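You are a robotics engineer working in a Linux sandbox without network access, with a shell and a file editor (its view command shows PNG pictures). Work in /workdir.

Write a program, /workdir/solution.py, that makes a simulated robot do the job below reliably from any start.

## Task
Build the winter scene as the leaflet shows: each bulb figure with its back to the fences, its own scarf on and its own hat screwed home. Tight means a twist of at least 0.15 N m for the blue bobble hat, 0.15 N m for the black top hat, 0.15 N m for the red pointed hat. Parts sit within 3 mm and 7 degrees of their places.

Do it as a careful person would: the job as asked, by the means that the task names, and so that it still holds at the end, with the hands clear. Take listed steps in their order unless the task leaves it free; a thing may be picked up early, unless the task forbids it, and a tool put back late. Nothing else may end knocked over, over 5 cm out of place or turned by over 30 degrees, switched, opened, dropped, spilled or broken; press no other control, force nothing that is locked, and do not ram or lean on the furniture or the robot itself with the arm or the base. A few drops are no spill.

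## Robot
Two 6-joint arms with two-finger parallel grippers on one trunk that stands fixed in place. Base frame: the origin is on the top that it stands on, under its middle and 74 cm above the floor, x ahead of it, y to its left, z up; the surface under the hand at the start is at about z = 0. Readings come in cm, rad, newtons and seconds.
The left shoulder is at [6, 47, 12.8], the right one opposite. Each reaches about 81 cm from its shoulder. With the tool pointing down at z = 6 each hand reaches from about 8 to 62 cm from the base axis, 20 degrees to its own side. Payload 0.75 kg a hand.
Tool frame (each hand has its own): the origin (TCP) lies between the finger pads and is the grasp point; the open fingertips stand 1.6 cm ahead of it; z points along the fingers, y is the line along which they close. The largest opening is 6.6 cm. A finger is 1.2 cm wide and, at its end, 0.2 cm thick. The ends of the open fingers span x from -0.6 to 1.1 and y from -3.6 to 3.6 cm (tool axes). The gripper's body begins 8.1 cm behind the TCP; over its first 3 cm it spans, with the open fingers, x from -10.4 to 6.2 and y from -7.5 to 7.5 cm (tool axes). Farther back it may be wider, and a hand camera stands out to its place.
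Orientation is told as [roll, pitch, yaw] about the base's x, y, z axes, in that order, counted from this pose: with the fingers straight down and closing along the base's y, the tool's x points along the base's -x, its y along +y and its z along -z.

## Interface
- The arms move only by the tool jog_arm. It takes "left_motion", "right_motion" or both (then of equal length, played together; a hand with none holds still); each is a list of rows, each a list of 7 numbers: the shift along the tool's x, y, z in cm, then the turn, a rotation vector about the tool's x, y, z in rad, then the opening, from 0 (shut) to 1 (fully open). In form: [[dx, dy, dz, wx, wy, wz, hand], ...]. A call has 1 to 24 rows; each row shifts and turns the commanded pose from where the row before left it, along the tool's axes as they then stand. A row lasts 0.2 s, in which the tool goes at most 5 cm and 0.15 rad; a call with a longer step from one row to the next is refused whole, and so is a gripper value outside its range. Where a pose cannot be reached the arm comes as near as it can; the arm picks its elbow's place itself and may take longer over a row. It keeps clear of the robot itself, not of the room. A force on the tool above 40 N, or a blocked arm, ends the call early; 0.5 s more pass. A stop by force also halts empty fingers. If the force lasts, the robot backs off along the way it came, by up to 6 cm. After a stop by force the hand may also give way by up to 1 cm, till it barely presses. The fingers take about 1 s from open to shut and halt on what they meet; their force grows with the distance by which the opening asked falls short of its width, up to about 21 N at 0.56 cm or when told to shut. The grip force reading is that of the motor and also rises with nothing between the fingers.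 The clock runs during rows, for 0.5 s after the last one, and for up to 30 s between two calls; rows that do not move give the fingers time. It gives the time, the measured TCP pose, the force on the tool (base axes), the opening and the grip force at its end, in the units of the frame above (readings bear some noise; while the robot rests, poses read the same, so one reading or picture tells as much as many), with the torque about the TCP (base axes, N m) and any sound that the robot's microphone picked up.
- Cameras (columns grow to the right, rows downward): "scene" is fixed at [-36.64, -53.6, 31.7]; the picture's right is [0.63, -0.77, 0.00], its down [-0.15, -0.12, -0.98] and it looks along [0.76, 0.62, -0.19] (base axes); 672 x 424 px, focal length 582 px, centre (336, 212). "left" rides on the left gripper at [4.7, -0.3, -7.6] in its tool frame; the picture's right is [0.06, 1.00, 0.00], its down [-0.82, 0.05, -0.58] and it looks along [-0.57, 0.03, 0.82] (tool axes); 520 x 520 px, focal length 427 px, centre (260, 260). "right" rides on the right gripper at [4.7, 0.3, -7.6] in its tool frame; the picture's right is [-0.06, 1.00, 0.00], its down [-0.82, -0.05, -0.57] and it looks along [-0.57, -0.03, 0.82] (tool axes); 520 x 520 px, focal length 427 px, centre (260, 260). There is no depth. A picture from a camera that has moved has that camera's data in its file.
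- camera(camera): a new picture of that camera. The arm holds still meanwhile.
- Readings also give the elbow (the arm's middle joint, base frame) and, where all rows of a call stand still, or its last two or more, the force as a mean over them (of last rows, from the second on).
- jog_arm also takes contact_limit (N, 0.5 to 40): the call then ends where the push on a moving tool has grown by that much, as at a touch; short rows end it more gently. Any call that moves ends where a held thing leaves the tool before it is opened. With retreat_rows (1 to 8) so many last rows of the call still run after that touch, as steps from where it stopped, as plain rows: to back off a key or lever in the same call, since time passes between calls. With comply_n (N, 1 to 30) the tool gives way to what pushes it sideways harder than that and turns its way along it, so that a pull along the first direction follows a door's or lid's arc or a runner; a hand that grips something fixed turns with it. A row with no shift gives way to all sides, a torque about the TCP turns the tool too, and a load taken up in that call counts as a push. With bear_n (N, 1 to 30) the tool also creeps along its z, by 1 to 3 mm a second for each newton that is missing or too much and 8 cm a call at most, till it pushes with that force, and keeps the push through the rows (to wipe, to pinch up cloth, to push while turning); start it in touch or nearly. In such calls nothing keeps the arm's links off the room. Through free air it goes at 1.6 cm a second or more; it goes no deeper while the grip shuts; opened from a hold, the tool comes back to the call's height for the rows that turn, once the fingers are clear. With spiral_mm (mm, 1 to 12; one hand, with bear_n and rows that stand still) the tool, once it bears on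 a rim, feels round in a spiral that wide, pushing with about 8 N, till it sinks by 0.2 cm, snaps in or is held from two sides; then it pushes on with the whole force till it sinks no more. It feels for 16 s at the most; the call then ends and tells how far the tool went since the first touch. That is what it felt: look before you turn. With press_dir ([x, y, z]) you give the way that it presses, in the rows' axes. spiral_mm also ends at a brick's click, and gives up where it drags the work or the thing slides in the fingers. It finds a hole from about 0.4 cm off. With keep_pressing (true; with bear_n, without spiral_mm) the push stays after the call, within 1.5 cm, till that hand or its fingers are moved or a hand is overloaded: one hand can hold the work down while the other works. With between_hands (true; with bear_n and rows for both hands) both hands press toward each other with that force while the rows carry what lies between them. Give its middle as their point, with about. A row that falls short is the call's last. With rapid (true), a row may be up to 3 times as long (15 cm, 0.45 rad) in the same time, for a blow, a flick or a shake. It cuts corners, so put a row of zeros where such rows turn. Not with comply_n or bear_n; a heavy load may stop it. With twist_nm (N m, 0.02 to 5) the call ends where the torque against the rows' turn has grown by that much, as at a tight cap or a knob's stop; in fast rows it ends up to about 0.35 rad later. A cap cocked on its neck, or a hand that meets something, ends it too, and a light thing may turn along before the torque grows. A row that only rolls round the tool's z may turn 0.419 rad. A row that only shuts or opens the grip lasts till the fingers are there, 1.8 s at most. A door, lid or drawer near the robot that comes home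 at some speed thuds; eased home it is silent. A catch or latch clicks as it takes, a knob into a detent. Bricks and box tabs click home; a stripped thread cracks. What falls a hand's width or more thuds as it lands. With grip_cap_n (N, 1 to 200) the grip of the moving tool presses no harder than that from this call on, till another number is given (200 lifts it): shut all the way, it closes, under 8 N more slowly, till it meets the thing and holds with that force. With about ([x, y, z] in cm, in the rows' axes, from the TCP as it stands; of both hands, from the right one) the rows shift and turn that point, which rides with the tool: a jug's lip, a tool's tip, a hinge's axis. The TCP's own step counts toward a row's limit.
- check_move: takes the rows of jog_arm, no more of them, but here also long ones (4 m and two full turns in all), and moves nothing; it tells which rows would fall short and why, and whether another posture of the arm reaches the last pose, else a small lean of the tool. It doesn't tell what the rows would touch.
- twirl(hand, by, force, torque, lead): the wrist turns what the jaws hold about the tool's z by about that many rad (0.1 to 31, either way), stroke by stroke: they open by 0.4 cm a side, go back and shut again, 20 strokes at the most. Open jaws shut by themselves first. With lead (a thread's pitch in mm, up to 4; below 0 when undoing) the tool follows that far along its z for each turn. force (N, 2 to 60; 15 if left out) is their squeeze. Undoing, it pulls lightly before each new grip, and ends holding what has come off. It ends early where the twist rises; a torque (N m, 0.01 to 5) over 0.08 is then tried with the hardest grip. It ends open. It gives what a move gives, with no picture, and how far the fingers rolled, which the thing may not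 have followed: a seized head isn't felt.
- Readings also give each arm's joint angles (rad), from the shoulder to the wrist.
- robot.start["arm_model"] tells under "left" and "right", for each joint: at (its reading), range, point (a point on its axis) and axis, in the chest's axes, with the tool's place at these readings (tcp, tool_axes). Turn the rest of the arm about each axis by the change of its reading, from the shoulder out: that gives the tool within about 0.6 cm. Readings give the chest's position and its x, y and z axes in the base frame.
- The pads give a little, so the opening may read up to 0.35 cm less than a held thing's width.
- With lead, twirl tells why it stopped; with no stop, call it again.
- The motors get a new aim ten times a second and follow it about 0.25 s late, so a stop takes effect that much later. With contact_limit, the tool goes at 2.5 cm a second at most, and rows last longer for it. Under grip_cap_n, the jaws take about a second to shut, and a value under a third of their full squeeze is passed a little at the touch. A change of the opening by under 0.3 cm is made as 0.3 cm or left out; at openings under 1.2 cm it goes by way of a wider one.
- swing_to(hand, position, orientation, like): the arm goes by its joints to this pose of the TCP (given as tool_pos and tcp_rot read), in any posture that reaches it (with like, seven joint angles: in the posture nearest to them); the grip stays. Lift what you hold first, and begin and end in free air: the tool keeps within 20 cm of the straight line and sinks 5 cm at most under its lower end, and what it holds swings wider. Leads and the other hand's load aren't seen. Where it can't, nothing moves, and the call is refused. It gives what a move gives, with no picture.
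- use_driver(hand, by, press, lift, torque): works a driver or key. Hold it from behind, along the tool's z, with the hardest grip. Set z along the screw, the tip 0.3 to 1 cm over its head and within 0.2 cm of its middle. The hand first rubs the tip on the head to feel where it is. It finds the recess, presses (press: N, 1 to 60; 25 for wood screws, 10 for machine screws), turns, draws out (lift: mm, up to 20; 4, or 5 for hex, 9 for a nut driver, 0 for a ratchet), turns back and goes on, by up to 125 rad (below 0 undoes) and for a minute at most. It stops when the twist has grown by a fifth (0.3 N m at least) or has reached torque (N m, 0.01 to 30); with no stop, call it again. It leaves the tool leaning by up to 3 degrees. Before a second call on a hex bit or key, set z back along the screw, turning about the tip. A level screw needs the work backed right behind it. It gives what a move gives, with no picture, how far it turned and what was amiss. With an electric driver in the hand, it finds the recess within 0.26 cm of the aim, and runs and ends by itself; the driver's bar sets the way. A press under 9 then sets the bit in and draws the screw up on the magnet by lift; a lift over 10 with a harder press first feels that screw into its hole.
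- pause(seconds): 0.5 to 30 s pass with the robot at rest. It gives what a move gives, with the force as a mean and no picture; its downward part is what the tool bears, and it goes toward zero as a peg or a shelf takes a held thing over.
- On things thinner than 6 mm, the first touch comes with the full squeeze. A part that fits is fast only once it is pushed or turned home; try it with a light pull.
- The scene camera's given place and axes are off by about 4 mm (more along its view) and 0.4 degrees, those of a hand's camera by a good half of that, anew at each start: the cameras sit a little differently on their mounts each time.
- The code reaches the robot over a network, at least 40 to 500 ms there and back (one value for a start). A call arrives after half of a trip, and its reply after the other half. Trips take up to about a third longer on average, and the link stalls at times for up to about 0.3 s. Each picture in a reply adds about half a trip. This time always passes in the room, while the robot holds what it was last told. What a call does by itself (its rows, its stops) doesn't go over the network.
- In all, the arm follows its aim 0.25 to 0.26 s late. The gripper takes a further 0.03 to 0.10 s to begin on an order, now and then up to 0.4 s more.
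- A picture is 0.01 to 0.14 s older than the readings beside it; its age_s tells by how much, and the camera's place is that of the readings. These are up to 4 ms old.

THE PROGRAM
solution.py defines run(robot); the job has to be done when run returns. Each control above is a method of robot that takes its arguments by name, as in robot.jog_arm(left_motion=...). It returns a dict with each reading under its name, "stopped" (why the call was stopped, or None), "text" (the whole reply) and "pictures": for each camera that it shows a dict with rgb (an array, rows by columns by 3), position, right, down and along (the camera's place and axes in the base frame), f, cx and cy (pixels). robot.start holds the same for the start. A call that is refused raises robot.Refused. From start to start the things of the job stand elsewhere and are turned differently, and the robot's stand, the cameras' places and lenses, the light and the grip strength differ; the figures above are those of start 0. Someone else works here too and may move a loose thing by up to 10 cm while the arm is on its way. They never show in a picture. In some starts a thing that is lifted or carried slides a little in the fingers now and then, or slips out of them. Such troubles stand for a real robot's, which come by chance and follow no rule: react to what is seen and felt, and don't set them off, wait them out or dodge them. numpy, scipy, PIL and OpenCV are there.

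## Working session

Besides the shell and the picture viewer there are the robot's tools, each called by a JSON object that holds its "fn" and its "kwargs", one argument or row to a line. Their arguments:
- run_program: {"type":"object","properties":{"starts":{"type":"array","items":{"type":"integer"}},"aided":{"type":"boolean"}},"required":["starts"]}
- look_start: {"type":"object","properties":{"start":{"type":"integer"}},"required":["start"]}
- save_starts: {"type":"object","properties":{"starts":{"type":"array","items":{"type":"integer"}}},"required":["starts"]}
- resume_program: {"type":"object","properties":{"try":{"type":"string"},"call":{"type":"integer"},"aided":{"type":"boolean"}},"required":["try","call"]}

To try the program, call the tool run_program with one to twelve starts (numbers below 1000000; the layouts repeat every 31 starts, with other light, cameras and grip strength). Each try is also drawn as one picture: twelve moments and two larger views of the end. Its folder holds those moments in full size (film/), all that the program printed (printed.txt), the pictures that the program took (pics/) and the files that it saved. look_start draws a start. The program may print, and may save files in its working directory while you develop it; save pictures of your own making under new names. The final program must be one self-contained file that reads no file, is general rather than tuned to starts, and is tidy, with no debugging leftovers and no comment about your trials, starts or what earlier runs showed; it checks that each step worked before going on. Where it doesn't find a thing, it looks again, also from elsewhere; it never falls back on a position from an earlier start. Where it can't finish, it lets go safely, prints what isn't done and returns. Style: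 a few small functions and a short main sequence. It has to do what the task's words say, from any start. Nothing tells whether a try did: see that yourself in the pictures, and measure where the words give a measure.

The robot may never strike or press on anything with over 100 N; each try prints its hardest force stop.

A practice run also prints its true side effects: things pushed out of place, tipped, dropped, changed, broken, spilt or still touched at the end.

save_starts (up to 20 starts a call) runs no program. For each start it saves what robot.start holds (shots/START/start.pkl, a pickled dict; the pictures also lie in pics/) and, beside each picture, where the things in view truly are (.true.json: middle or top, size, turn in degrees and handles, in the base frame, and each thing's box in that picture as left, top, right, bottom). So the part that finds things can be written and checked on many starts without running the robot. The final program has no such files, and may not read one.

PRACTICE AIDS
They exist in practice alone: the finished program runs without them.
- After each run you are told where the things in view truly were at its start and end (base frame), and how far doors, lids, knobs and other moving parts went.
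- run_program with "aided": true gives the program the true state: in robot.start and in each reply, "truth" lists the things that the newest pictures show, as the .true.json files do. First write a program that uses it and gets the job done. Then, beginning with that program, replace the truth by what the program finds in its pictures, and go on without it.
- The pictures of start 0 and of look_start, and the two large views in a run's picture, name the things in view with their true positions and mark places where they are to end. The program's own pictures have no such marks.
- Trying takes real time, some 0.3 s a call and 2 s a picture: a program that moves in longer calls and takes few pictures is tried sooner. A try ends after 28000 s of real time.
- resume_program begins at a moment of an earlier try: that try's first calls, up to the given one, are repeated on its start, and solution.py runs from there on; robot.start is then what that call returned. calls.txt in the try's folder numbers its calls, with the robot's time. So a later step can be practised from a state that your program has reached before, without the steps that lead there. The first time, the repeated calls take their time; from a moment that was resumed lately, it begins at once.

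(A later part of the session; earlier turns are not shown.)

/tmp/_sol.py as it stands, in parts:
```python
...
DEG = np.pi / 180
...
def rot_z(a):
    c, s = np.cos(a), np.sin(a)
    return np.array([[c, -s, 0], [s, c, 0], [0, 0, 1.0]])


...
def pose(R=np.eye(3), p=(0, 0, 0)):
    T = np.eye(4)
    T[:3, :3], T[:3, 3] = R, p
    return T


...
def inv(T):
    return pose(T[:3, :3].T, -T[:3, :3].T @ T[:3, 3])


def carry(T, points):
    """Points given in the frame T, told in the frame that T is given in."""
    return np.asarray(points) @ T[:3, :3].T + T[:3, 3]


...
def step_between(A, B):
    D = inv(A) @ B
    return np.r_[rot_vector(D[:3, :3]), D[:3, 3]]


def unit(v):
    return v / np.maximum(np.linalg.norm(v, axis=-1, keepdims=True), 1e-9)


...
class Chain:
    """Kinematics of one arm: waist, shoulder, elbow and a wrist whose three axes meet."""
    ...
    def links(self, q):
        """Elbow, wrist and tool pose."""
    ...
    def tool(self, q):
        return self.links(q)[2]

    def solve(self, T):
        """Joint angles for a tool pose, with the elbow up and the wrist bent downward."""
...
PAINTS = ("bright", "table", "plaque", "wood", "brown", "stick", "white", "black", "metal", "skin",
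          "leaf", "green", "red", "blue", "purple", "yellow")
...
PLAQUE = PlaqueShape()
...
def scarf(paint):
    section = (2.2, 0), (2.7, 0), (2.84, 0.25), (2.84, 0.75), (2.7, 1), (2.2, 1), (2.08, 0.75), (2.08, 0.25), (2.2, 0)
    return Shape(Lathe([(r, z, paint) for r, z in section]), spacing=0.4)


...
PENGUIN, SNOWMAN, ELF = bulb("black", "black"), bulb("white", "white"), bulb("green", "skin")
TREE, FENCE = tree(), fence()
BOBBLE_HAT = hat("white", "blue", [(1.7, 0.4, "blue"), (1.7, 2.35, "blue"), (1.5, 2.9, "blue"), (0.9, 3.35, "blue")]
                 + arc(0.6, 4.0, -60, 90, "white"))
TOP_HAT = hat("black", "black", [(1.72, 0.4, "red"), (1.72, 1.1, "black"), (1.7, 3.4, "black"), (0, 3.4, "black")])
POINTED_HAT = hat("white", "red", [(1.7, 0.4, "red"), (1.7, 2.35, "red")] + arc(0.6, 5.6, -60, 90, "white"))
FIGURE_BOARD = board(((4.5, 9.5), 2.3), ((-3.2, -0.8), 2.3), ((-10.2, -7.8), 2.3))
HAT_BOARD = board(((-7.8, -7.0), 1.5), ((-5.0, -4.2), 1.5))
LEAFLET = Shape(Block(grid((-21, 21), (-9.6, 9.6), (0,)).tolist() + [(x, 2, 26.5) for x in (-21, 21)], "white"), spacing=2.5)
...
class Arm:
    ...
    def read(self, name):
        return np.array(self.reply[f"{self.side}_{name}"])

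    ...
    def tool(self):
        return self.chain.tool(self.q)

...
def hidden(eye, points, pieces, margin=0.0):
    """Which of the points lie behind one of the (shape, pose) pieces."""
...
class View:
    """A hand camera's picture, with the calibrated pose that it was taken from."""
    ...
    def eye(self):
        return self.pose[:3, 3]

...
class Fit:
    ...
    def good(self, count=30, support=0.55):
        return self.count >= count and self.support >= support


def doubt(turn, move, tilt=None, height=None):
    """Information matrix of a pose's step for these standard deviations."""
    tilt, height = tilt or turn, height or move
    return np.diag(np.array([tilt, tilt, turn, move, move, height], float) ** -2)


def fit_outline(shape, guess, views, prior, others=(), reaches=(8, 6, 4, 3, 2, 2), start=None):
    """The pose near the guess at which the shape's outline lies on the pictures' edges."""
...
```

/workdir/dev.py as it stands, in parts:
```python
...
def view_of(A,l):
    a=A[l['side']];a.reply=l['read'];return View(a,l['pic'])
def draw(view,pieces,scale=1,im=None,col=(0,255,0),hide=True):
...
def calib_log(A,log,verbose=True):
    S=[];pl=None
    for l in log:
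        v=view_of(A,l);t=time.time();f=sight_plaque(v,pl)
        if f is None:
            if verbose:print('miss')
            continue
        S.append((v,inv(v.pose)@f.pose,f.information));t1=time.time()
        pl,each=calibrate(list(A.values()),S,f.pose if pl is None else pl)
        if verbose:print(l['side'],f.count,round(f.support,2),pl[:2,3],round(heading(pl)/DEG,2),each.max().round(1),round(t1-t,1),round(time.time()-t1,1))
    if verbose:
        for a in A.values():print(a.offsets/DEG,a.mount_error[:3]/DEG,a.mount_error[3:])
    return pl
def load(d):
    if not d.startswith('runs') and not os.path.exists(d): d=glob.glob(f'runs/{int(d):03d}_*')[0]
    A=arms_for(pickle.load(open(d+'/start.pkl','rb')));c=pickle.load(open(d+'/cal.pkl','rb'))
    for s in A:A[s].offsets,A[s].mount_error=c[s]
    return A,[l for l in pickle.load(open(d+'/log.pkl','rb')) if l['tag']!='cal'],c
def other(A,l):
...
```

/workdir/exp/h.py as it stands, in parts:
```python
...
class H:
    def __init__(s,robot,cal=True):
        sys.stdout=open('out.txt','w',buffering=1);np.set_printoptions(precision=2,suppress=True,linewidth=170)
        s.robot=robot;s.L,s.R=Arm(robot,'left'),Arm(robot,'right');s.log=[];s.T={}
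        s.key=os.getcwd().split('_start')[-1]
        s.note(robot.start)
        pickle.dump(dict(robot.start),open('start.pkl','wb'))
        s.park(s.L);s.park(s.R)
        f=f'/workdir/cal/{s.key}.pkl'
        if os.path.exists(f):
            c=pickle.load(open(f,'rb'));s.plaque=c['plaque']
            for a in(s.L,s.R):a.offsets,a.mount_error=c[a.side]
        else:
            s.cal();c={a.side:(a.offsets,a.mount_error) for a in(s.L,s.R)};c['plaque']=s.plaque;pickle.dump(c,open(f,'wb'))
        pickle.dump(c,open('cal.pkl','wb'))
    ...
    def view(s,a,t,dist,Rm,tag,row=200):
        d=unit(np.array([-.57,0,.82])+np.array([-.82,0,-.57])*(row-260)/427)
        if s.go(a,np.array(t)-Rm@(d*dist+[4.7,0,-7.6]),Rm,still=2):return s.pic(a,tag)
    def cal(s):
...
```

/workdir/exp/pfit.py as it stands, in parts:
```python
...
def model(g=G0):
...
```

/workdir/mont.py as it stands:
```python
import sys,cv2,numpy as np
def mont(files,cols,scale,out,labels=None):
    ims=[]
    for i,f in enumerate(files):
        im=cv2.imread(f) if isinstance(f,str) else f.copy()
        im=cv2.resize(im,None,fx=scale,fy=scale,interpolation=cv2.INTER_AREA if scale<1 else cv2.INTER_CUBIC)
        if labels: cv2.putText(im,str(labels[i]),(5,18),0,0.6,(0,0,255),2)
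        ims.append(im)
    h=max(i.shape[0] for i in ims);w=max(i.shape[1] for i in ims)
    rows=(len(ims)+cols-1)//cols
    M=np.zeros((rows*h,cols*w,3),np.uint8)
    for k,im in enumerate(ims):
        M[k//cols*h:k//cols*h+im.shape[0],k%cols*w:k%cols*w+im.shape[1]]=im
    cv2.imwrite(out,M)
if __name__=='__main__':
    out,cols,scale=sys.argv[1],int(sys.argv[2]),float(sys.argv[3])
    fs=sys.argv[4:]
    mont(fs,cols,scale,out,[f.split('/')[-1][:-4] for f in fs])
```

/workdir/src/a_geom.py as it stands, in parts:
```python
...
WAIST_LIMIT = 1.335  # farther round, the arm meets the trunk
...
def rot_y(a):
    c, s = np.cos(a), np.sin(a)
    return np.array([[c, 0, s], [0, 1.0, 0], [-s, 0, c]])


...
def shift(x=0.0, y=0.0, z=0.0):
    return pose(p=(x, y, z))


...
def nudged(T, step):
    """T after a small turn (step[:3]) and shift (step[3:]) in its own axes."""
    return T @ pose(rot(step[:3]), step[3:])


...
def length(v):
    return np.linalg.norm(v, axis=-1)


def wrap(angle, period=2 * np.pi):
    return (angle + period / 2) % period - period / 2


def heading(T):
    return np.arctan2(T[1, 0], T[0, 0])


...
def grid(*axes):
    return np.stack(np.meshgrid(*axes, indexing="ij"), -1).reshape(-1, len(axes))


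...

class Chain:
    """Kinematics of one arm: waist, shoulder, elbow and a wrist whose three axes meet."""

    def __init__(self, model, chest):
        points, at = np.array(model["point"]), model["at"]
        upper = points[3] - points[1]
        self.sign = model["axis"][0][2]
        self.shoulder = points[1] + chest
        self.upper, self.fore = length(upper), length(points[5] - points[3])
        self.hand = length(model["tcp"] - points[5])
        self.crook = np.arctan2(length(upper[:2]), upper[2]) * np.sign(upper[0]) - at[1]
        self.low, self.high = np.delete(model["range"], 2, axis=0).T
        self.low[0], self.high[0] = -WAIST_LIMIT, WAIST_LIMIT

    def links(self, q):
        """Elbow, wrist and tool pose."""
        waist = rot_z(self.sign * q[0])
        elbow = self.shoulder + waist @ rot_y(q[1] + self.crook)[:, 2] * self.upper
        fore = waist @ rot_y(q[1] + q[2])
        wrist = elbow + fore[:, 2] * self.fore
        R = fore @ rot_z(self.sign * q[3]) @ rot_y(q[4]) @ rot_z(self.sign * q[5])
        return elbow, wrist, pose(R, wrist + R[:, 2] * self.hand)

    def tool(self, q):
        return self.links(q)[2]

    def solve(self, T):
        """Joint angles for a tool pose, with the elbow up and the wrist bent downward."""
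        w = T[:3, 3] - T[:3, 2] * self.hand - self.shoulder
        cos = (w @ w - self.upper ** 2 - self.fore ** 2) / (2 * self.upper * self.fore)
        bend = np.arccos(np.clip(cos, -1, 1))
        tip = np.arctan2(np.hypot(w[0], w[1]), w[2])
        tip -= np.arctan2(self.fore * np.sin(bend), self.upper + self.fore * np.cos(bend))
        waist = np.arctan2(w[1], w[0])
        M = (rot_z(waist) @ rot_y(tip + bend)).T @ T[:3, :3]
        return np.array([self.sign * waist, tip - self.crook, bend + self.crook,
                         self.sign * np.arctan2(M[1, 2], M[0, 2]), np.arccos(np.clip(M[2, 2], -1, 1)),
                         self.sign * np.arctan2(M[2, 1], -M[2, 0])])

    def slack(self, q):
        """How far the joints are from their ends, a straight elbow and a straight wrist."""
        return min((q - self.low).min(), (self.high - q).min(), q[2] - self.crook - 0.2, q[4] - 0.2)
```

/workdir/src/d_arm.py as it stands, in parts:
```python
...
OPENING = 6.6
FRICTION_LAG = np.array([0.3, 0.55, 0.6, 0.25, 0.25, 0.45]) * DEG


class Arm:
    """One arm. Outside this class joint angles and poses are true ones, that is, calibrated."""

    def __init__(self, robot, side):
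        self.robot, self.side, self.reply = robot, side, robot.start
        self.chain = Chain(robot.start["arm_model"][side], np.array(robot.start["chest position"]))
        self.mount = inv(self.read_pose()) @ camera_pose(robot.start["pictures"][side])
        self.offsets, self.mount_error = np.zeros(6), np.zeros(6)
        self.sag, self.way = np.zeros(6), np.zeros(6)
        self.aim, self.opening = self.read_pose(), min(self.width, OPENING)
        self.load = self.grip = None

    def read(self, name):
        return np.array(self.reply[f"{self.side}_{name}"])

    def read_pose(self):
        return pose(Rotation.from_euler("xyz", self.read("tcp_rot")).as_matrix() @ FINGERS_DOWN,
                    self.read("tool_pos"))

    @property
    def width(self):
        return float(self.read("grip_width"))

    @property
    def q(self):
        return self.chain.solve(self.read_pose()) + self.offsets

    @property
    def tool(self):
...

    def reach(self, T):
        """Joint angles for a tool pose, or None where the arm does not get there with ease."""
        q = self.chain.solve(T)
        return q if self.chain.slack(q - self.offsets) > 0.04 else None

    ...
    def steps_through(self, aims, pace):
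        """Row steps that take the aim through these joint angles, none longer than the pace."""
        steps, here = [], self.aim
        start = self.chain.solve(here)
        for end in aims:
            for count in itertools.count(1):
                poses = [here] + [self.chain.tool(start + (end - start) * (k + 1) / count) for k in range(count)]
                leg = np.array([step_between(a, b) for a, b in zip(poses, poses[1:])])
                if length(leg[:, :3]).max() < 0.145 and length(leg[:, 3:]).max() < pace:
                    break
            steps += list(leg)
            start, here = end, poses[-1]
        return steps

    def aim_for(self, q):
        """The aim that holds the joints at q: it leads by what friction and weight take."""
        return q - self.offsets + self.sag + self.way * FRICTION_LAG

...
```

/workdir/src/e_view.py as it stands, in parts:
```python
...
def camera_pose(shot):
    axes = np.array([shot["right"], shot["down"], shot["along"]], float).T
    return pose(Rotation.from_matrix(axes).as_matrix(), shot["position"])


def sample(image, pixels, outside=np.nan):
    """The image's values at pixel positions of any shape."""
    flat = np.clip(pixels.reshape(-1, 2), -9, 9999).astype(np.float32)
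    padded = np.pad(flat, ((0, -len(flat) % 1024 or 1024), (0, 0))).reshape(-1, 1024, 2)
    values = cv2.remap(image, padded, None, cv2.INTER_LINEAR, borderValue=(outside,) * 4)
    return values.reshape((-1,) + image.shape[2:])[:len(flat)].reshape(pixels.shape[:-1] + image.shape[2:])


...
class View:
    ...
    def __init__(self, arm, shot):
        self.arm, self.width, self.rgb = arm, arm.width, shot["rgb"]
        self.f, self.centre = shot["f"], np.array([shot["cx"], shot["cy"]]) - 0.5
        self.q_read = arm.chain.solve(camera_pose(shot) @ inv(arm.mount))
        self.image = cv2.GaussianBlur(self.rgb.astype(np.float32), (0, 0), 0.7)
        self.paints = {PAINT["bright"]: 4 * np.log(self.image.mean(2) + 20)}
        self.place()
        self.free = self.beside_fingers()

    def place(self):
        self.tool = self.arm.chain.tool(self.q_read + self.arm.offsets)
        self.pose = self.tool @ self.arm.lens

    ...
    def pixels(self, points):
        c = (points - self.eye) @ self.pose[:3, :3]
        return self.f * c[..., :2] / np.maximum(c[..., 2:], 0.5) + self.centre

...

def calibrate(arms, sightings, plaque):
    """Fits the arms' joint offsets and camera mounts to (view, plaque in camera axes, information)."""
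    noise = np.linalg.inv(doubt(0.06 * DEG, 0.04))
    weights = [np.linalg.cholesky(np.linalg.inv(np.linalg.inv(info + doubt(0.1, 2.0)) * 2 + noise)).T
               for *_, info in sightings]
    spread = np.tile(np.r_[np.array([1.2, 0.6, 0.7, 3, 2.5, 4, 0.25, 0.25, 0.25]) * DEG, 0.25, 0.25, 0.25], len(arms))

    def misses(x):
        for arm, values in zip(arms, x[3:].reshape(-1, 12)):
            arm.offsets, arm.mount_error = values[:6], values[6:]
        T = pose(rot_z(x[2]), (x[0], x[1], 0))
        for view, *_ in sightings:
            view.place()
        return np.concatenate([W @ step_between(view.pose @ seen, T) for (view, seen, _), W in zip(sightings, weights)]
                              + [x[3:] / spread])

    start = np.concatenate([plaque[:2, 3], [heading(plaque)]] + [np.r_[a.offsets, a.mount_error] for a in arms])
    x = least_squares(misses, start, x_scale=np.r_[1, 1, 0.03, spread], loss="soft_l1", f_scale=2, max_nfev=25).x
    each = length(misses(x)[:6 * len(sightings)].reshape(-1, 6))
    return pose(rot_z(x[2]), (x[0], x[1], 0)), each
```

```bash
cd /workdir && mkdir -p data && for d in runs/017_start* runs/015_start0; do s=${d##*start}; mkdir -p data/$s; cp $d/{log,cal,start}.pkl data/$s/; done; rm -rf runs/017_start*/{pics,log.pkl} runs/005* runs/00[6-9]* runs/010*
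python3 - <<'E'
s=open('/workdir/dev.py').read()
s=s.replace("a.reply=l['read'];return View(a,l['pic'])","a.reply=l['read'];p=dict(l['pic'])\n    if p['rgb'].ndim<3:p['rgb']=cv2.imdecode(p['rgb'],1)\n    return View(a,p)")
s=s.replace("def load(d):","def load(d,cal=False):").replace("if l['tag']!='cal'],c","if cal or l['tag']!='cal'],c")
s+='''
def truth_of(log):
    T={}
    for l in log:
        for t in l['truth'] or []:T[(t['name'],tuple(np.round(t['centre'])))]=t
    return list(T.values())
'''
open('/workdir/dev.py','w').write(s)
E
cat > exp/e1.py <<'E'
from dev import *
D={}
for d in sorted(glob.glob('data/*')):
    A,log,c=load(d,True);S=[]
    for l in log:
        v=view_of(A,l);f=fit_outline(PLAQUE,c['plaque'],[v],doubt(.1,2),(),(9,7,5,4,3,2,2))
        if f.good(70,.8):S.append((l['side'],v.q_read,inv(v.pose)@f.pose,f.information))
    t=[t for t in truth_of(log) if 'plaque' in t['name']][0]
    D[d]=(S,{s:(a.chain,a.mount) for s,a in A.items()},t);print(d,len(S),[ (a.offsets/DEG) for a in A.values()])
D={k:(S,{s:(c.__dict__,m) for s,(c,m) in A.items()},t) for k,(S,A,t) in D.items()}
pickle.dump(D,open('exp/sight.pkl','wb'))
E
python3 exp/e1.py
cat > exp/e2.py <<'E'
from dev import *
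D=pickle.load(open('exp/sight.pkl','rb'))
def chain(d):
    c=Chain.__new__(Chain);c.__dict__.update(d);return c
def torques(c,q):
    def U(q):
        e,w,T=c.links(q);return .8*(c.shoulder[2]+e[2])/2*0+.8*(e[2]*.7)+.95*(e[2]*.35+w[2]*.65)+.3*(w[2]+5*T[2,2])+.55*carry(T,[-1,0,-10])[2]
    return np.array([(U(q+1e-4*np.eye(6)[j])-U(q))/1e-4 for j in range(6)])*.098
def feats(c,m,q,terms):
    # linear features: columns are tool-frame steps of the camera (6 x n), with prior sd
    T=c.tool(q);C=T@m;J=np.array([step_between(C,c.tool(q+1e-5*np.eye(6)[j])@m)/1e-5 for j in range(6)]).T
    cols=[J,np.eye(6)];sd=[np.array([1.2,.6,.7,3,2.5,4])*DEG,np.r_[[.25*DEG]*3,[.25]*3]]
    tau=torques(c,q)
    def world(w,v,p): return np.r_[C[:3,:3].T@w,C[:3,:3].T@(v+np.cross(w,C[:3,3]-p))]
    E=np.eye(3);Z=np.zeros(3)
    for t,s in terms.items():
        if t=='sag':cols.append(J*-tau/np.array([1,8,4,.7,.7,.1]));sd.append(np.full(6,s*DEG))
        if t=='gain':cols.append(J*(q-[.8,.2,1.2,0,1.5,0]));sd.append(np.full(6,s*DEG))
        if t=='play':cols.append(J*-np.tanh(tau/np.array([1,.1,.1,.05,.05,.01])));sd.append(np.full(6,s*DEG))
        if t=='ecc':cols+= [J*np.sin(q),J*np.cos(q)];sd.append(np.full(12,s*DEG))
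        if t=='ecc2':cols+= [J*np.sin(2*q),J*np.cos(2*q)];sd.append(np.full(12,s*DEG))
        if t=='basep':cols.append(np.array([world(Z,e,Z) for e in E]).T);sd.append(np.full(3,s))
        if t=='baser':cols.append(np.array([world(e,Z,c.shoulder) for e in E[:2]]).T);sd.append(np.full(2,s*DEG))
        if t=='len':
            e,w,_=c.links(q);cols.append(np.array([world(Z,unit(e-c.shoulder),Z),world(Z,unit(w-e),Z)]).T);sd.append(np.full(2,s))
    return np.hstack(cols),np.concatenate(sd)
def setup(terms):
    out=[]
    for d,(S,A,t) in D.items():
        rows=[];rs=[];infos=[];P=pose(rot_z(t['yaw']*DEG),[*t['centre'][:2],0])
        _,_,c=None,None,pickle.load(open(d+'/cal.pkl','rb'))
        for side,q,seen,info in S:
            ch,m=chain(A[side][0]),A[side][1];o=c[side][0];F,sd=feats(ch,m,q+o,terms)
            Pm=ch.tool(q+o)@m@seen;r=step_between(P,Pm)
            X=inv(seen);Ad=np.zeros((6,6));Ad[:3,:3]=Ad[3:,3:]=X[:3,:3];Ad[3:,:3]=np.cross(X[:3,3],X[:3,:3].T).T
            G=Ad@F;r=r-G[:,:6]@o;n=len(sd);row=np.zeros((6,3+2*n));k=3+n*(side=='right');row[:,k:k+n]=G;row[2,0]=row[3,1]=row[4,2]=-1
            rows.append(row);rs.append(-r);infos.append(np.linalg.inv(info+doubt(.1,2)))
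        out.append((np.vstack(rows),np.concatenate(rs),infos,sd))
    return out
from scipy.linalg import block_diag
def evidence(out,k,na,nt,show=False):
    tot=0
    for G,r,infos,sd in out:
        N=block_diag(*[c*k+np.linalg.inv(doubt(na*DEG,nt)) for c in infos]);s=np.r_[.3*DEG,.03,.03,sd,sd]
        K=N+(G*s**2)@G.T;a=np.linalg.solve(K,r);tot+=.5*r@a+.5*np.linalg.slogdet(K)[1]
        if show:
            x=s**2*(G.T@a);print((x[3:]/s[3:]).reshape(2,-1)[:,12:].round(1))
    return tot
if __name__=='__main__':
  for terms in [{}]+[{t:s} for t,ss in dict(sag=(.3,1),gain=(.2,.6),play=(.1,.3),ecc=(.2,.6),ecc2=(.1,.3),basep=(.1,.3),baser=(.1,.3),len=(.1,.3)).items() for s in ss]:
    o=setup(terms);print(terms,min((round(evidence(o,k,na,nt)),k,na,nt) for k in(.1,.3,1) for na,nt in((.015,.01),(.03,.02),(.06,.04),(.12,.08))))
E
python3 exp/e2.py
```

```text
data/0 22 [array([ 0.22, -0.06,  0.46, -1.64, -0.99, -1.13]), array([ 1.03,  0.5 , -0.49, -0.66, -3.25,  4.51])]
data/1 22 [array([-1.65,  0.2 ,  0.14,  2.95, -0.54,  2.74]), array([-1.86, -0.11, -0.2 ,  4.1 , -0.33, -7.24])]
data/12 26 [array([ 1.32,  0.27, -0.2 , -3.18,  0.57, -0.34]), array([ 0.39,  0.11, -0.32, -0.85,  1.01,  2.69])]
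data/14 22 [array([ 0.49,  0.05,  0.08, -2.17,  0.67,  2.7 ]), array([ 0.75,  0.07, -0.27, -0.64, -1.4 ,  0.69])]
data/15 24 [array([-0.02,  0.09, -0.01, -1.28,  1.66,  1.88]), array([-0.06, -0.14, -0.08,  2.04, -0.77,  1.01])]
data/16 21 [array([ 1.48,  0.33, -0.42, -3.22, -2.48, -1.55]), array([-2.72,  0.18, -1.1 ,  5.95,  1.34, -2.15])]
data/2 21 [array([ 0.04,  0.15, -0.36,  0.49,  1.23, -1.63]), array([ 0.78,  0.16, -0.26, -2.09,  1.56,  2.79])]
data/3 18 [array([-0.27, -0.29,  0.48,  1.2 , -0.22, -0.31]), array([ 0.7 ,  0.18, -0.56, -1.69,  0.62, -1.43])]
data/4 23 [array([ 1.05,  0.28, -0.04, -2.49,  1.02,  2.67]), array([-0.22, -0.37,  0.48,  0.22,  0.95,  2.83])]
data/5 23 [array([ 0.46,  0.1 , -0.52, -0.69,  0.11,  1.06]), array([-0.19,  0.2 , -0.1 ,  0.82, -0.6 , -3.04])]
data/6 22 [array([ 2.13,  0.66, -0.7 , -5.13, -0.49,  4.37]), array([-1.15, -0.2 ,  0.09,  2.34,  1.45,  1.88])]
data/7 22 [array([-0.27,  0.2 , -0.23,  0.14,  0.74,  1.9 ]), array([-0.69, -0.24, -0.11,  2.23,  0.55, -2.18])]
data/8 20 [array([-0.98,  0.16, -0.08,  0.74,  0.48,  1.09]), array([-1.2 , -0.17, -0.26,  3.55, -0.54,  0.34])]
{} (-5469, 0.3, 0.12, 0.08)
{'sag': 0.3} (-5572, 1, 0.06, 0.04)
{'sag': 1} (-5482, 1, 0.06, 0.04)
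{'gain': 0.2} (-5590, 1, 0.06, 0.04)
{'gain': 0.6} (-5467, 1, 0.06, 0.04)
{'play': 0.1} (-5512, 0.3, 0.12, 0.08)
{'play': 0.3} (-5451, 0.3, 0.12, 0.08)
{'ecc': 0.2} (-5588, 1, 0.06, 0.04)
{'ecc': 0.6} (-5416, 1, 0.06, 0.04)
{'ecc2': 0.1} (-5610, 1, 0.06, 0.04)
{'ecc2': 0.3} (-5450, 1, 0.06, 0.04)
{'basep': 0.1} (-5928, 1, 0.06, 0.04)
{'basep': 0.3} (-5998, 1, 0.06, 0.04)
{'baser': 0.1} (-5629, 0.3, 0.12, 0.08)
{'baser': 0.3} (-5668, 0.1, 0.12, 0.08)
{'len': 0.1} (-5713, 1, 0.06, 0.04)
{'len': 0.3} (-5715, 1, 0.06, 0.04)
```

```bash
cd /workdir && cat > exp/e3.py <<'E'
from exp.e2 import *
G=[(k,na,nt) for k in(.1,.3,1) for na,nt in((.015,.01),(.03,.02),(.06,.04),(.12,.08))]
for terms in [dict(basep=.3,baser=.3),dict(basep=.3,baser=.3,len=.1),dict(basep=.3,baser=.3,sag=.2),dict(basep=.3,baser=.3,gain=.1),dict(basep=.3,baser=.3,play=.1),dict(basep=.3,baser=.3,ecc=.1),dict(basep=.3,baser=.3,ecc2=.05)]:
    o=setup(terms);print(terms,min((round(evidence(o,*g)),g) for g in G))
evidence(setup(dict(basep=.3,baser=.3)),.3,.03,.02,True)
E
python3 exp/e3.py
```

```text
{'basep': 0.3, 'baser': 0.3} (-6591, (0.3, 0.03, 0.02))
{'basep': 0.3, 'baser': 0.3, 'len': 0.1} (-6611, (0.3, 0.03, 0.02))
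{'basep': 0.3, 'baser': 0.3, 'sag': 0.2} (-6574, (0.3, 0.03, 0.02))
{'basep': 0.3, 'baser': 0.3, 'gain': 0.1} (-6557, (0.3, 0.03, 0.02))
{'basep': 0.3, 'baser': 0.3, 'play': 0.1} (-6539, (0.3, 0.03, 0.02))
{'basep': 0.3, 'baser': 0.3, 'ecc': 0.1} (-6557, (0.3, 0.03, 0.02))
{'basep': 0.3, 'baser': 0.3, 'ecc2': 0.05} (-6555, (0.3, 0.03, 0.02))
[[-0.8 -0.7  0.4  1.  -0.5]
 [-3.3  0.4  0.1 -0.4 -0.9]]
[[-0.7  0.7  0.1  0.  -1.4]
 [-0.3 -1.9  0.4  0.9 -0.3]]
[[ 0.2 -1.3  0.2  1.3  1.4]
 [ 1.  -0.   0.1 -0.4  0.5]]
[[ 0.1 -1.1  0.1  0.8  0.3]
 [-0.7 -0.3  0.4 -0.3  0.9]]
[[ 1.5 -0.7 -0.2  0.3 -0.4]
 [ 0.1 -0.1  0.4 -0.3  0.2]]
[[-2.3 -0.2 -0.4  0.8  1.3]
 [-0.8 -1.7 -0.4  1.2  1. ]]
[[ 0.2 -0.1  0.   0.1  0.2]
 [ 1.3  0.9  0.1 -0.8  0.3]]
[[ 0.2 -0.   0.1 -0.3  1.9]
 [ 0.5  0.1  0.3 -1.   1.6]]
[[ 1.6 -0.5  0.1  0.7 -1.3]
 [ 1.9 -0.   0.5  0.1 -0.2]]
[[-0.1 -0.1 -0.   0.4  1.8]
 [-0.9  0.2  0.4 -0.2 -0.8]]
[[-1.2 -0.9 -0.1  1.3 -0.6]
 [ 0.9 -0.3  0.3  0.2 -0.9]]
[[ 1.   0.2 -0.3 -0.3 -1.1]
 [-0.1 -0.  -0.4  0.3  0.7]]
[[ 0.3  0.3  0.3  0.2 -0.5]
 [-1.2 -1.1  0.   0.8 -0.3]]
```

```bash
cd /workdir && cat > exp/e3.py <<'E'
from exp.e2 import *
o=setup(dict(basep=.3,baser=.3,len=.1));sd=o[0][3].copy();g=[.3,.03,.02]
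groups=[[0],[1],[2],[3],[4],[5],[6,7,8],[9,10,11],[12,13],[14],[15,16],[17,18]]
ev=lambda sd,g:evidence([(a,b,c,sd) for a,b,c,_ in o],*g)
best=ev(sd,g)
for it in range(3):
    for gr in groups+[0,1,2]:
        for f in(.7,1.4):
            s2=sd.copy();g2=list(g)
            if isinstance(gr,list):s2[gr]*=f
            else:g2[gr]*=f
            e=ev(s2,g2)
            if e<best:best,sd,g=e,s2,g2;break
print(best,sd[:9]/DEG,sd[9:15],sd[15:17]/DEG,sd[17:],g)
evidence([(a,b,c,sd) for a,b,c,_ in o[:5]],*g,True)
E
python3 exp/e3.py
```

```text
-6729.415692145352 [0.84 0.29 0.34 2.94 1.22 2.8  0.12 0.12 0.12] [0.17 0.17 0.17 0.3  0.3  0.1 ] [0.29 0.29] [0.05 0.05] [0.42, 0.010289999999999997, 0.02]
[[-0.8 -0.8  1.2  1.1 -0.5 -0.3 -0.1]
 [-3.1  0.9  0.3 -0.4 -0.9 -1.8 -2. ]]
[[-0.7  0.7  0.4 -0.1 -1.4 -0.7  0. ]
 [-0.3 -1.8  1.   0.9 -0.3 -0.4 -0.3]]
[[ 0.2 -1.4  0.6  1.3  1.4 -0.7 -0.4]
 [ 1.1  0.2  0.3 -0.5  0.6 -0.3 -1.4]]
[[ 0.1 -1.1  0.2  0.8  0.2 -0.3  0.2]
 [-0.6 -0.1  0.8 -0.3  0.9 -0.2 -0.9]]
[[ 1.6 -0.8 -0.5  0.4 -0.4 -0.1 -0.8]
 [ 0.2  0.   1.1 -0.2  0.2 -0.6 -0.9]]
```

```bash
cd /workdir && python3 - <<'E'
s=open('src/a_geom.py').read()
a=s.index('class Chain')
s=s[:a]+'''class Chain:
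    """Kinematics of one arm: waist, shoulder, elbow and a wrist whose three axes meet.

    Joint angles are the motors' readings; offsets and stand tell how the true arm differs from them.
    """

    def __init__(self, model, chest):
        points, at = np.array(model["point"]), model["at"]
        upper = points[3] - points[1]
        self.sign = model["axis"][0][2]
        self.shoulder = points[1] + chest
        self.upper, self.fore = length(upper), length(points[5] - points[3])
        self.hand = length(model["tcp"] - points[5])
        self.crook = np.arctan2(length(upper[:2]), upper[2]) * np.sign(upper[0]) - at[1]
        self.low, self.high = np.delete(model["range"], 2, axis=0).T
        self.low[0], self.high[0] = -WAIST_LIMIT, WAIST_LIMIT
        self.offsets, self.stand = np.zeros(6), shift(*self.shoulder)

    def links(self, q):
        """Elbow, wrist and tool pose."""
        q = q + self.offsets
        waist = self.stand[:3, :3] @ rot_z(self.sign * q[0])
        elbow = self.stand[:3, 3] + waist @ rot_y(q[1] + self.crook)[:, 2] * self.upper
        fore = waist @ rot_y(q[1] + q[2])
        wrist = elbow + fore[:, 2] * self.fore
        R = fore @ rot_z(self.sign * q[3]) @ rot_y(q[4]) @ rot_z(self.sign * q[5])
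        return elbow, wrist, pose(R, wrist + R[:, 2] * self.hand)

    def tool(self, q):
        return self.links(q)[2]

    def solve(self, T):
        """Joint angles for a tool pose, with the elbow up and the wrist bent downward."""
        T = inv(self.stand) @ T
        w = T[:3, 3] - T[:3, 2] * self.hand
        cos = (w @ w - self.upper ** 2 - self.fore ** 2) / (2 * self.upper * self.fore)
        bend = np.arccos(min(max(cos, -1), 1))
        tip = np.arctan2(np.hypot(w[0], w[1]), w[2])
        tip -= np.arctan2(self.fore * np.sin(bend), self.upper + self.fore * np.cos(bend))
        waist = np.arctan2(w[1], w[0])
        M = (rot_z(waist) @ rot_y(tip + bend)).T @ T[:3, :3]
        return wrap(np.array([self.sign * waist, tip - self.crook, bend + self.crook,
                              self.sign * np.arctan2(M[1, 2], M[0, 2]), np.arctan2(np.hypot(M[0, 2], M[1, 2]), M[2, 2]),
                              self.sign * np.arctan2(M[2, 1], -M[2, 0])]) - self.offsets)

    def slack(self, q):
        """How far the joints are from their ends, a straight elbow and a straight wrist."""
        return min((q - self.low).min(), (self.high - q).min(), q[2] - self.crook - 0.2, q[4] - 0.25)
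'''
open('src/a_geom.py','w').write(s)
s=open('src/d_arm.py').read()
s=s.replace('''    """One arm. Outside this class joint angles and poses are true ones, that is, calibrated."""''','''    """One arm. Its aim and readings are in the motors' terms; all other poses are true ones, that is, calibrated."""''')
s=s.replace('''        self.chain = Chain(robot.start["arm_model"][side], np.array(robot.start["chest position"]))
        self.mount = inv(self.read_pose()) @ camera_pose(robot.start["pictures"][side])
        self.offsets, self.mount_error = np.zeros(6), np.zeros(6)
''','''        self.motors, self.chain = (Chain(robot.start["arm_model"][side], np.array(robot.start["chest position"]))
                                   for _ in range(2))
        self.mount = self.lens = inv(self.read_pose()) @ camera_pose(robot.start["pictures"][side])
        self.errors = np.zeros(len(ERROR_SPREAD))
''')
s=s.replace("return self.chain.solve(self.read_pose()) + self.offsets","return self.motors.solve(self.read_pose())")
a=s.index('    @property\n    def lens');b=s.index('    def reach')
s=s[:a]+'''    def assume(self, errors):
        """Takes these joint offsets and errors of the camera's mount and of the arm's stand as true."""
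        self.errors, self.chain.offsets, self.lens = errors, errors[:6], nudged(self.mount, errors[6:12])
        self.chain.stand = nudged(shift(*self.chain.shoulder), np.insert(errors[12:], 2, 0))

'''+s[b:]
s=s.replace("self.chain.slack(q - self.offsets)","self.chain.slack(q)").replace("q - self.offsets + self.sag","q + self.sag")
s=s.replace("start = self.chain.solve(here)","start = self.motors.solve(here)").replace("[self.chain.tool(start +","[self.motors.tool(start +")
s=s.replace("0.45]) * DEG\n","0.45]) * DEG\nERROR_SPREAD = np.r_[np.array([0.8, 0.3, 0.35, 3, 1.5, 3.5, 0.17, 0.17, 0.17]) * DEG, 0.17, 0.17, 0.17,\n                     0.3 * DEG, 0.3 * DEG, 0.3, 0.3, 0.1]\n")
open('src/d_arm.py','w').write(s)
s=open('src/e_view.py').read()
s=s.replace("self.q_read = arm.chain.solve(","self.q = arm.motors.solve(").replace("self.arm.chain.tool(self.q_read + self.arm.offsets)","self.arm.chain.tool(self.q)")
a=s.index('def calibrate')
s=s[:a]+'''def calibrate(arms, sightings, plaque):
    """Fits the arms' errors and the plaque's pose to sightings: (view, plaque in camera axes, information)."""
    noise = np.linalg.inv(doubt(0.02 * DEG, 0.025))
    weights = [np.linalg.cholesky(np.linalg.inv(0.5 * np.linalg.inv(info + doubt(0.1, 2.0)) + noise)).T
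               for *_, info in sightings]
    spread = np.tile(ERROR_SPREAD, len(arms))

    def misses(x):
        for arm, errors in zip(arms, np.split(x[3:], len(arms))):
            arm.assume(errors)
        T = pose(rot_z(x[2]), (x[0], x[1], 0))
        for view, *_ in sightings:
            view.place()
        return np.concatenate([W @ step_between(view.pose @ seen, T) for (view, seen, _), W in zip(sightings, weights)]
                              + [x[3:] / spread])

    start = np.concatenate([plaque[:2, 3], [heading(plaque)]] + [arm.errors for arm in arms])
    x = least_squares(misses, start, x_scale=np.r_[1, 1, 0.03, spread], loss="soft_l1", f_scale=2.5, max_nfev=15).x
    each = length(misses(x)[:6 * len(sightings)].reshape(-1, 6))
    return pose(rot_z(x[2]), (x[0], x[1], 0)), each
'''
open('src/e_view.py','w').write(s)
s=open('dev.py').read()
s=s.replace("for s in A:A[s].offsets,A[s].mount_error=c[s]","for s in A:A[s].assume(c[s] if len(c[s])>2 else np.r_[c[s][0],c[s][1],np.zeros(5)])")
open('dev.py','w').write(s)
s=open('exp/h.py').read()
s=s.replace("a.offsets,a.mount_error=c[a.side]","a.assume(c[a.side])").replace("(a.offsets,a.mount_error)","a.errors").replace("print(a.offsets/DEG,a.mount_error[:3]/DEG,a.mount_error[3:])","print(a.errors/ERROR_SPREAD)")
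open('exp/h.py','w').write(s)
E
rm cal/*; cat > exp/e4.py <<'E'
from dev import *
for d in sorted(glob.glob('data/*')):
    A,log,c=load(d,True);S=[]
    for l in log:
        v=view_of(A,l);f=fit_outline(PLAQUE,c['plaque'],[v],doubt(.1,2),(),(9,7,5,4,3,2,2))
        if f.good(70,.8):S.append((v,inv(v.pose)@f.pose,f.information))
    t=[t for t in truth_of(log) if 'plaque' in t['name']][0];t0=time.time()
    pl,each=calibrate(list(A.values()),S,c['plaque'])
    print(d,pl[:2,3]-t['centre'][:2],round(wrap(heading(pl)/DEG-t['yaw'],360),1),each.mean().round(1),each.max().round(1),round(time.time()-t0,1))
    c={s:a.errors for s,a in A.items()};c['plaque']=pl;pickle.dump(c,open(d+'/cal.pkl','wb'))
E
python3 exp/e4.py
cat > exp/e5.py <<'E'
from dev import *
ims=[]
for d in sorted(glob.glob('data/*')):
    A,log,c=load(d,True)
    for s in A:
        C=[];V=[view_of(A,l) for l in log if l['side']==s]
        for v in V[:8]:
            P=carry(c['plaque'],grid(np.arange(-13,14,2),(1,2),(1.8,)));u=v.pixels(P);ok=sample(v.free,u,0)>.9
            C.append(np.median(sample(v.image,u)[ok],0))
        C=np.array(C);tb=np.median(np.concatenate([v.image[v.free>0][::50] for v in V]),0)
        print(d,s,C.mean(0).round(),C.std(0).round(),'G',C[:,1].round(),'all',tb.round())
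        ims.append(V[12].rgb[::-1,::-1,::-1])
mont(ims,9,.4,'v/a.png')
E
python3 exp/e5.py
```

```text
data/0 [0.58 0.16] 0.9 2.1 5.9 0.8
data/1 [0.14 0.16] -0.3 1.6 3.0 0.5
data/12 [-0.16  0.16] -0.4 1.8 3.1 0.5
data/14 [0.07 0.26] 0.2 1.8 3.3 0.5
data/15 [-0.29  0.26] 0.5 1.7 2.9 0.6
data/16 [0.46 0.29] -0.4 2.4 7.5 0.5
data/2 [-0.26 -0.2 ] -0.5 1.8 2.9 0.4
data/3 [-0.09 -0.06] -0.4 1.7 4.4 0.4
data/4 [-0.55  0.1 ] -0.2 1.1 1.9 0.6
data/5 [0.13 0.07] 0.4 1.3 2.4 0.8
data/6 [0.03 0.11] -0.7 1.9 3.2 0.7
data/7 [-0.18  0.12] 0.5 2.3 3.4 0.7
data/8 [0.11 0.24] 0.6 1.7 3.8 0.4
data/0 left [207. 228. 240.] [18. 16. 14.] G [230. 208. 236. 243. 254. 202. 230. 221.] all [153. 159. 156.]
data/0 right [nan nan nan] [nan nan nan] G [206.  nan 196. 205. 217. 202. 229. 205.] all [135. 139. 136.]
data/1 left [197. 217. 229.] [4. 4. 4.] G [219. 214. 217. 219. 210. 214. 222. 223.] all [136. 141. 135.]
data/1 right [176. 198. 227.] [13. 14. 15.] G [201. 201. 200. 198. 206. 166. 198. 218.] all [124. 133. 139.]
data/12 left [179. 200. 211.] [6. 7. 7.] G [192. 197. 201. 190. 203. 210. 197. 209.] all [118. 123. 119.]
data/12 right [192. 206. 214.] [7. 8. 8.] G [202. 192. 206. 198. 210. 212. 216. 214.] all [131. 131. 123.]
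data/14 left [228. 239. 245.] [12.  9.  8.] G [242. 221. 235. 244. 255. 239. 240. 234.] all [168. 164. 156.]
data/14 right [212. 235. 244.] [15. 16. 15.] G [246. 252. 214. 243. 243. 204. 232. 244.] all [159. 165. 156.]
data/15 left [222. 239. 245.] [11. 12. 10.] G [214. 233. 254. 233. 251. 249. 241. 237.] all [151. 152. 146.]
data/15 right [156. 163. 166.] [11. 11. 11.] G [172. 175. 168. 144. 159. 152. 161. 178.] all [106. 103.  95.]
data/16 left [211. 229. 241.] [6. 6. 7.] G [223. 219. 237. 227. 229. 238. 226. 234.] all [144. 145. 140.]
data/16 right [217. 237. 247.] [8. 9. 7.] G [250. 236. 232. 249. 237. 221. 236. 233.] all [147. 151. 146.]
data/2 left [218. 228. 225.] [13. 14. 14.] G [253. 244. 218. 233. 217. 218. 211. 226.] all [140. 134. 121.]
data/2 right [195. 214. 218.] [19. 20. 21.] G [213. 223. 203. 222. 235. 168. 236. 210.] all [131. 135. 127.]
data/3 left [201. 223. 231.] [11. 13. 13.] G [199. 227. 221. 215. 244. 227. 217. 234.] all [142. 146. 137.]
data/3 right [208. 225. 230.] [ 9. 10. 10.] G [230. 235. 214. 236. 211. 235. 215. 225.] all [153. 155. 146.]
data/4 left [206. 222. 226.] [12. 13. 14.] G [237. 233. 202. 214. 221. 205. 239. 225.] all [137. 137. 127.]
data/4 right [nan nan nan] [nan nan nan] G [229. 212.  nan 212. 228. 206. 230. 232.] all [139. 137. 130.]
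data/5 left [195. 214. 225.] [8. 9. 9.] G [222. 218. 202. 229. 217. 209. 203. 217.] all [128. 130. 125.]
data/5 right [218. 244. 253.] [5. 6. 2.] G [245. 245. 244. 253. 241. 236. 250. 235.] all [150. 157. 151.]
data/6 left [202. 228. 244.] [7. 8. 9.] G [223. 239. 213. 238. 222. 231. 225. 233.] all [137. 142. 141.]
data/6 right [231. 246. 249.] [22. 19. 16.] G [255. 254. 249. 254. 250. 197. 255. 253.] all [166. 172. 166.]
data/7 left [194. 233. 250.] [10. 11.  5.] G [240. 224. 243. 222. 215. 232. 252. 234.] all [136. 152. 153.]
data/7 right [205. 221. 232.] [12. 12. 13.] G [221. 213. 206. 221. 244. 206. 221. 234.] all [138. 139. 134.]
data/8 left [197. 215. 225.] [19. 20. 21.] G [229. 233. 189. 223. 225. 186. 194. 240.] all [141. 144. 138.]
data/8 right [193. 212. 223.] [10. 10. 11.] G [227. 217. 202. 211. 218. 191. 214. 220.] all [136. 140. 133.]
```

View /workdir/v/a.png

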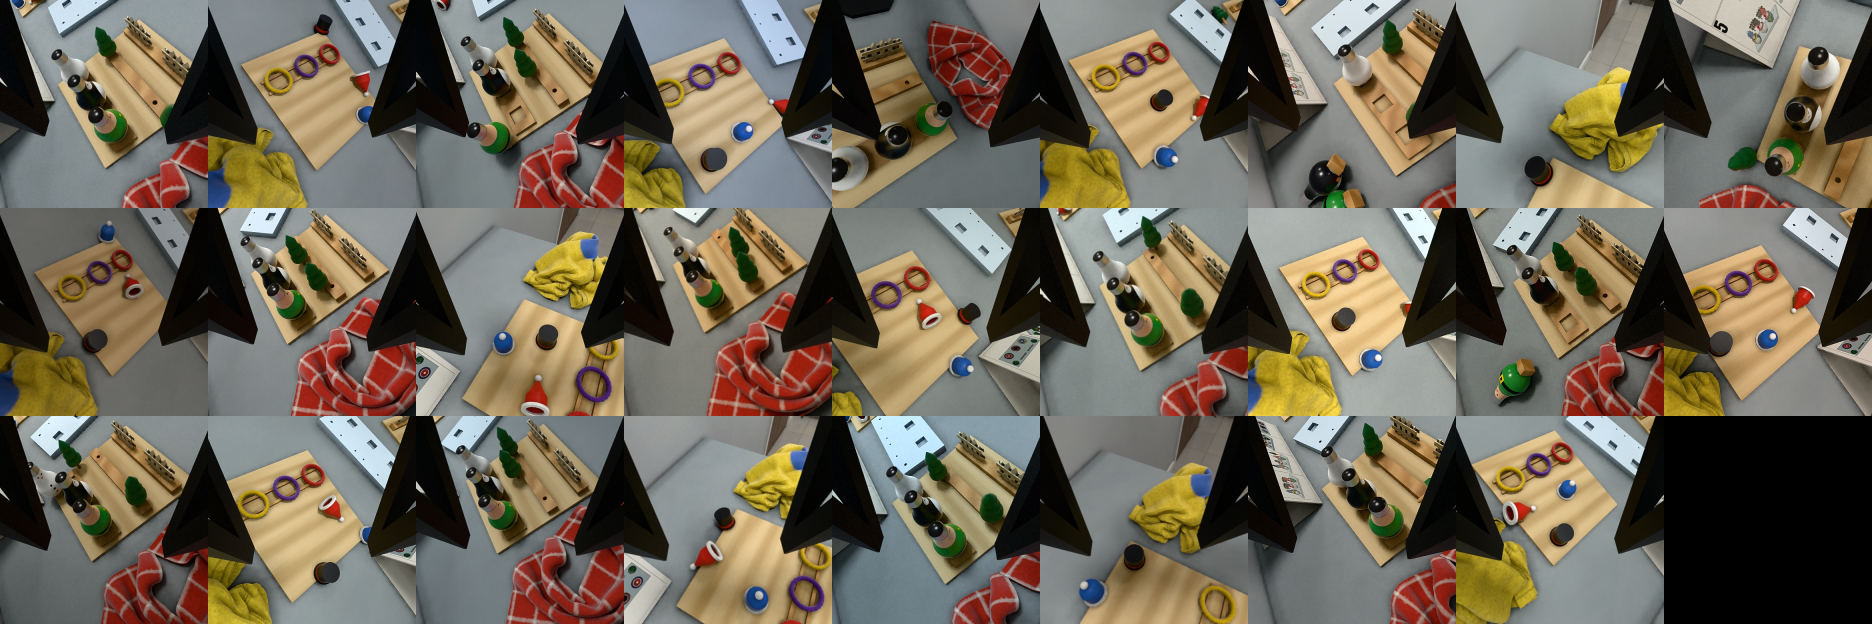

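```bash
cd /workdir && cat >> dev.py <<'E'
SH={'penguin':PENGUIN,'snowman':SNOWMAN,'elf':ELF,'tree':TREE,'fence':FENCE,'yellow scarf':scarf('yellow'),'red scarf':scarf('red'),'purple':scarf('purple'),'bobble':BOBBLE_HAT,'top hat':TOP_HAT,'pointed':POINTED_HAT,'figure b':FIGURE_BOARD,'hat board':HAT_BOARD,'leaflet':LEAFLET}
def true_things(log,c):
    TT=truth_of(log);t=[t for t in TT if 'plaque' in t['name']][0]
    G=c['plaque']@inv(pose(rot_z(t['yaw']*DEG),[*t['centre'][:2],0]));out=[]
    for t in TT:
        for k,sh in SH.items():
            if k in t['name']:out.append((k,sh,G@pose(rot_z(t['yaw']*DEG),t['centre'])@shift(*-sh.middle),t))
    return out
E
cat > exp/c1.py <<'E'
from dev import *
from collections import defaultdict
S=defaultdict(list)
for d in sorted(glob.glob('data/*')):
    A,log,c=load(d,True);V=[view_of(A,l) for l in log];TT=true_things(log,c);ref={}
    ring=np.r_[grid(np.arange(-17,18,2),(-10,10),(0,)),grid((-18,18),np.arange(-8,9,2),(0,))]
    for s in A:
        C=[]
        for v in V:
            if v.arm.side!=s:continue
            u=v.pixels(carry(c['plaque'],ring));C.append(sample(v.image,u)[sample(v.free,u,0)>.9])
        ref[s]=np.median(np.concatenate(C),0)
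    print(d,ref)
    pieces=[(sh,T) for k,sh,T,t in TT]+[(PLAQUE,c['plaque'])]
    for v in V:
        for k,sh,T,t in TT+[('plaque',PLAQUE,c['plaque'],{'tilt':0})]:
            if t['tilt']>3 or length(T[:3,3]-v.eye)>50:continue
            P=carry(T,sh.points);N=sh.normals@T[:3,:3].T;u=v.pixels(P)
            ok=((unit(v.eye-P)*N).sum(1)>.6)&(sample(v.free,u,0)>.9)
            if ok.sum()<5:continue
            ok[ok]=~hidden(v.eye,P[ok]+.15*N[ok],pieces)
            for p in np.unique(sh.paints[ok]):S[PAINTS[p],k].append(sample(v.image,u[ok&(sh.paints==p)])/ref[v.arm.side])
for k in sorted(S):
    x=np.log(np.concatenate(S[k])+.1);f=np.c_[x.mean(1),x[:,0]-x[:,1],x[:,2]-x[:,1]]
    print(k,len(x),np.median(f,0),np.diff(np.percentile(f,[25,75],axis=0),axis=0)[0]/1.35)
E
python3 exp/c1.py
```

```text
data/0 {'left': array([152.62, 163.33, 166.77], dtype=float32), 'right': array([126.61, 134.99, 139.46], dtype=float32)}
data/1 {'left': array([135.6 , 145.23, 146.67], dtype=float32), 'right': array([nan, nan, nan], dtype=float32)}
data/12 {'left': array([113.8 , 122.51, 122.94], dtype=float32), 'right': array([nan, nan, nan], dtype=float32)}
data/14 {'left': array([159.82, 162.24, 159.86], dtype=float32), 'right': array([147.36, 158.15, 158.48], dtype=float32)}
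data/15 {'left': array([146.2 , 152.16, 150.43], dtype=float32), 'right': array([nan, nan, nan], dtype=float32)}
data/16 {'left': array([146.42, 154.12, 154.92], dtype=float32), 'right': array([142.08, 150.11, 151.05], dtype=float32)}
data/2 {'left': array([142.02, 142.63, 133.82], dtype=float32), 'right': array([nan, nan, nan], dtype=float32)}
data/3 {'left': array([nan, nan, nan], dtype=float32), 'right': array([142.49, 148.5 , 145.1 ], dtype=float32)}
data/4 {'left': array([134.23, 139.73, 135.8 ], dtype=float32), 'right': array([132.22, 132.76, 130.34], dtype=float32)}
data/5 {'left': array([127.72, 135.5 , 134.71], dtype=float32), 'right': array([142.13, 153.55, 154.4 ], dtype=float32)}
data/6 {'left': array([139.2 , 151.79, 155.24], dtype=float32), 'right': array([155.07, 164.64, 166.17], dtype=float32)}
data/7 {'left': array([132.81, 154.01, 161.46], dtype=float32), 'right': array([132.39, 137.24, 135.68], dtype=float32)}
data/8 {'left': array([138.43, 145.8 , 145.95], dtype=float32), 'right': array([nan, nan, nan], dtype=float32)}
('black', 'elf') 538 [nan nan nan] [nan nan nan]
('black', 'penguin') 5298 [nan nan nan] [nan nan nan]
('black', 'snowman') 769 [nan nan nan] [nan nan nan]
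('black', 'top hat') 3531 [nan nan nan] [nan nan nan]
('blue', 'bobble') 1938 [nan nan nan] [nan nan nan]
('brown', 'elf') 15 [-1.1   0.37 -0.97] [0.18 0.02 0.18]
('brown', 'snowman') 29 [-1.37  0.37 -0.92] [0.22 0.08 0.23]
('brown', 'tree') 156 [nan nan nan] [nan nan nan]
('green', 'elf') 2057 [nan nan nan] [nan nan nan]
('leaf', 'tree') 14093 [nan nan nan] [nan nan nan]
('metal', 'elf') 215 [nan nan nan] [nan nan nan]
('metal', 'penguin') 369 [nan nan nan] [nan nan nan]
('metal', 'snowman') 732 [nan nan nan] [nan nan nan]
('plaque', 'plaque') 18724 [nan nan nan] [nan nan nan]
('purple', 'purple') 6208 [nan nan nan] [nan nan nan]
('red', 'red scarf') 9701 [nan nan nan] [nan nan nan]
('red', 'top hat') 149 [nan nan nan] [nan nan nan]
('skin', 'elf') 1151 [nan nan nan] [nan nan nan]
('stick', 'fence') 5755 [nan nan nan] [nan nan nan]
('white', 'bobble') 1139 [nan nan nan] [nan nan nan]
('white', 'elf') 6 [-0.79  0.15 -0.48] [0.1  0.02 0.16]
('white', 'leaflet') 2333 [nan nan nan] [nan nan nan]
('white', 'penguin') 54 [nan nan nan] [nan nan nan]
('white', 'snowman') 7571 [nan nan nan] [nan nan nan]
('wood', 'figure b') 15797 [nan nan nan] [nan nan nan]
('wood', 'hat board') 17972 [nan nan nan] [nan nan nan]
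('yellow', 'yellow scarf') 4806 [nan nan nan] [nan nan nan]
```

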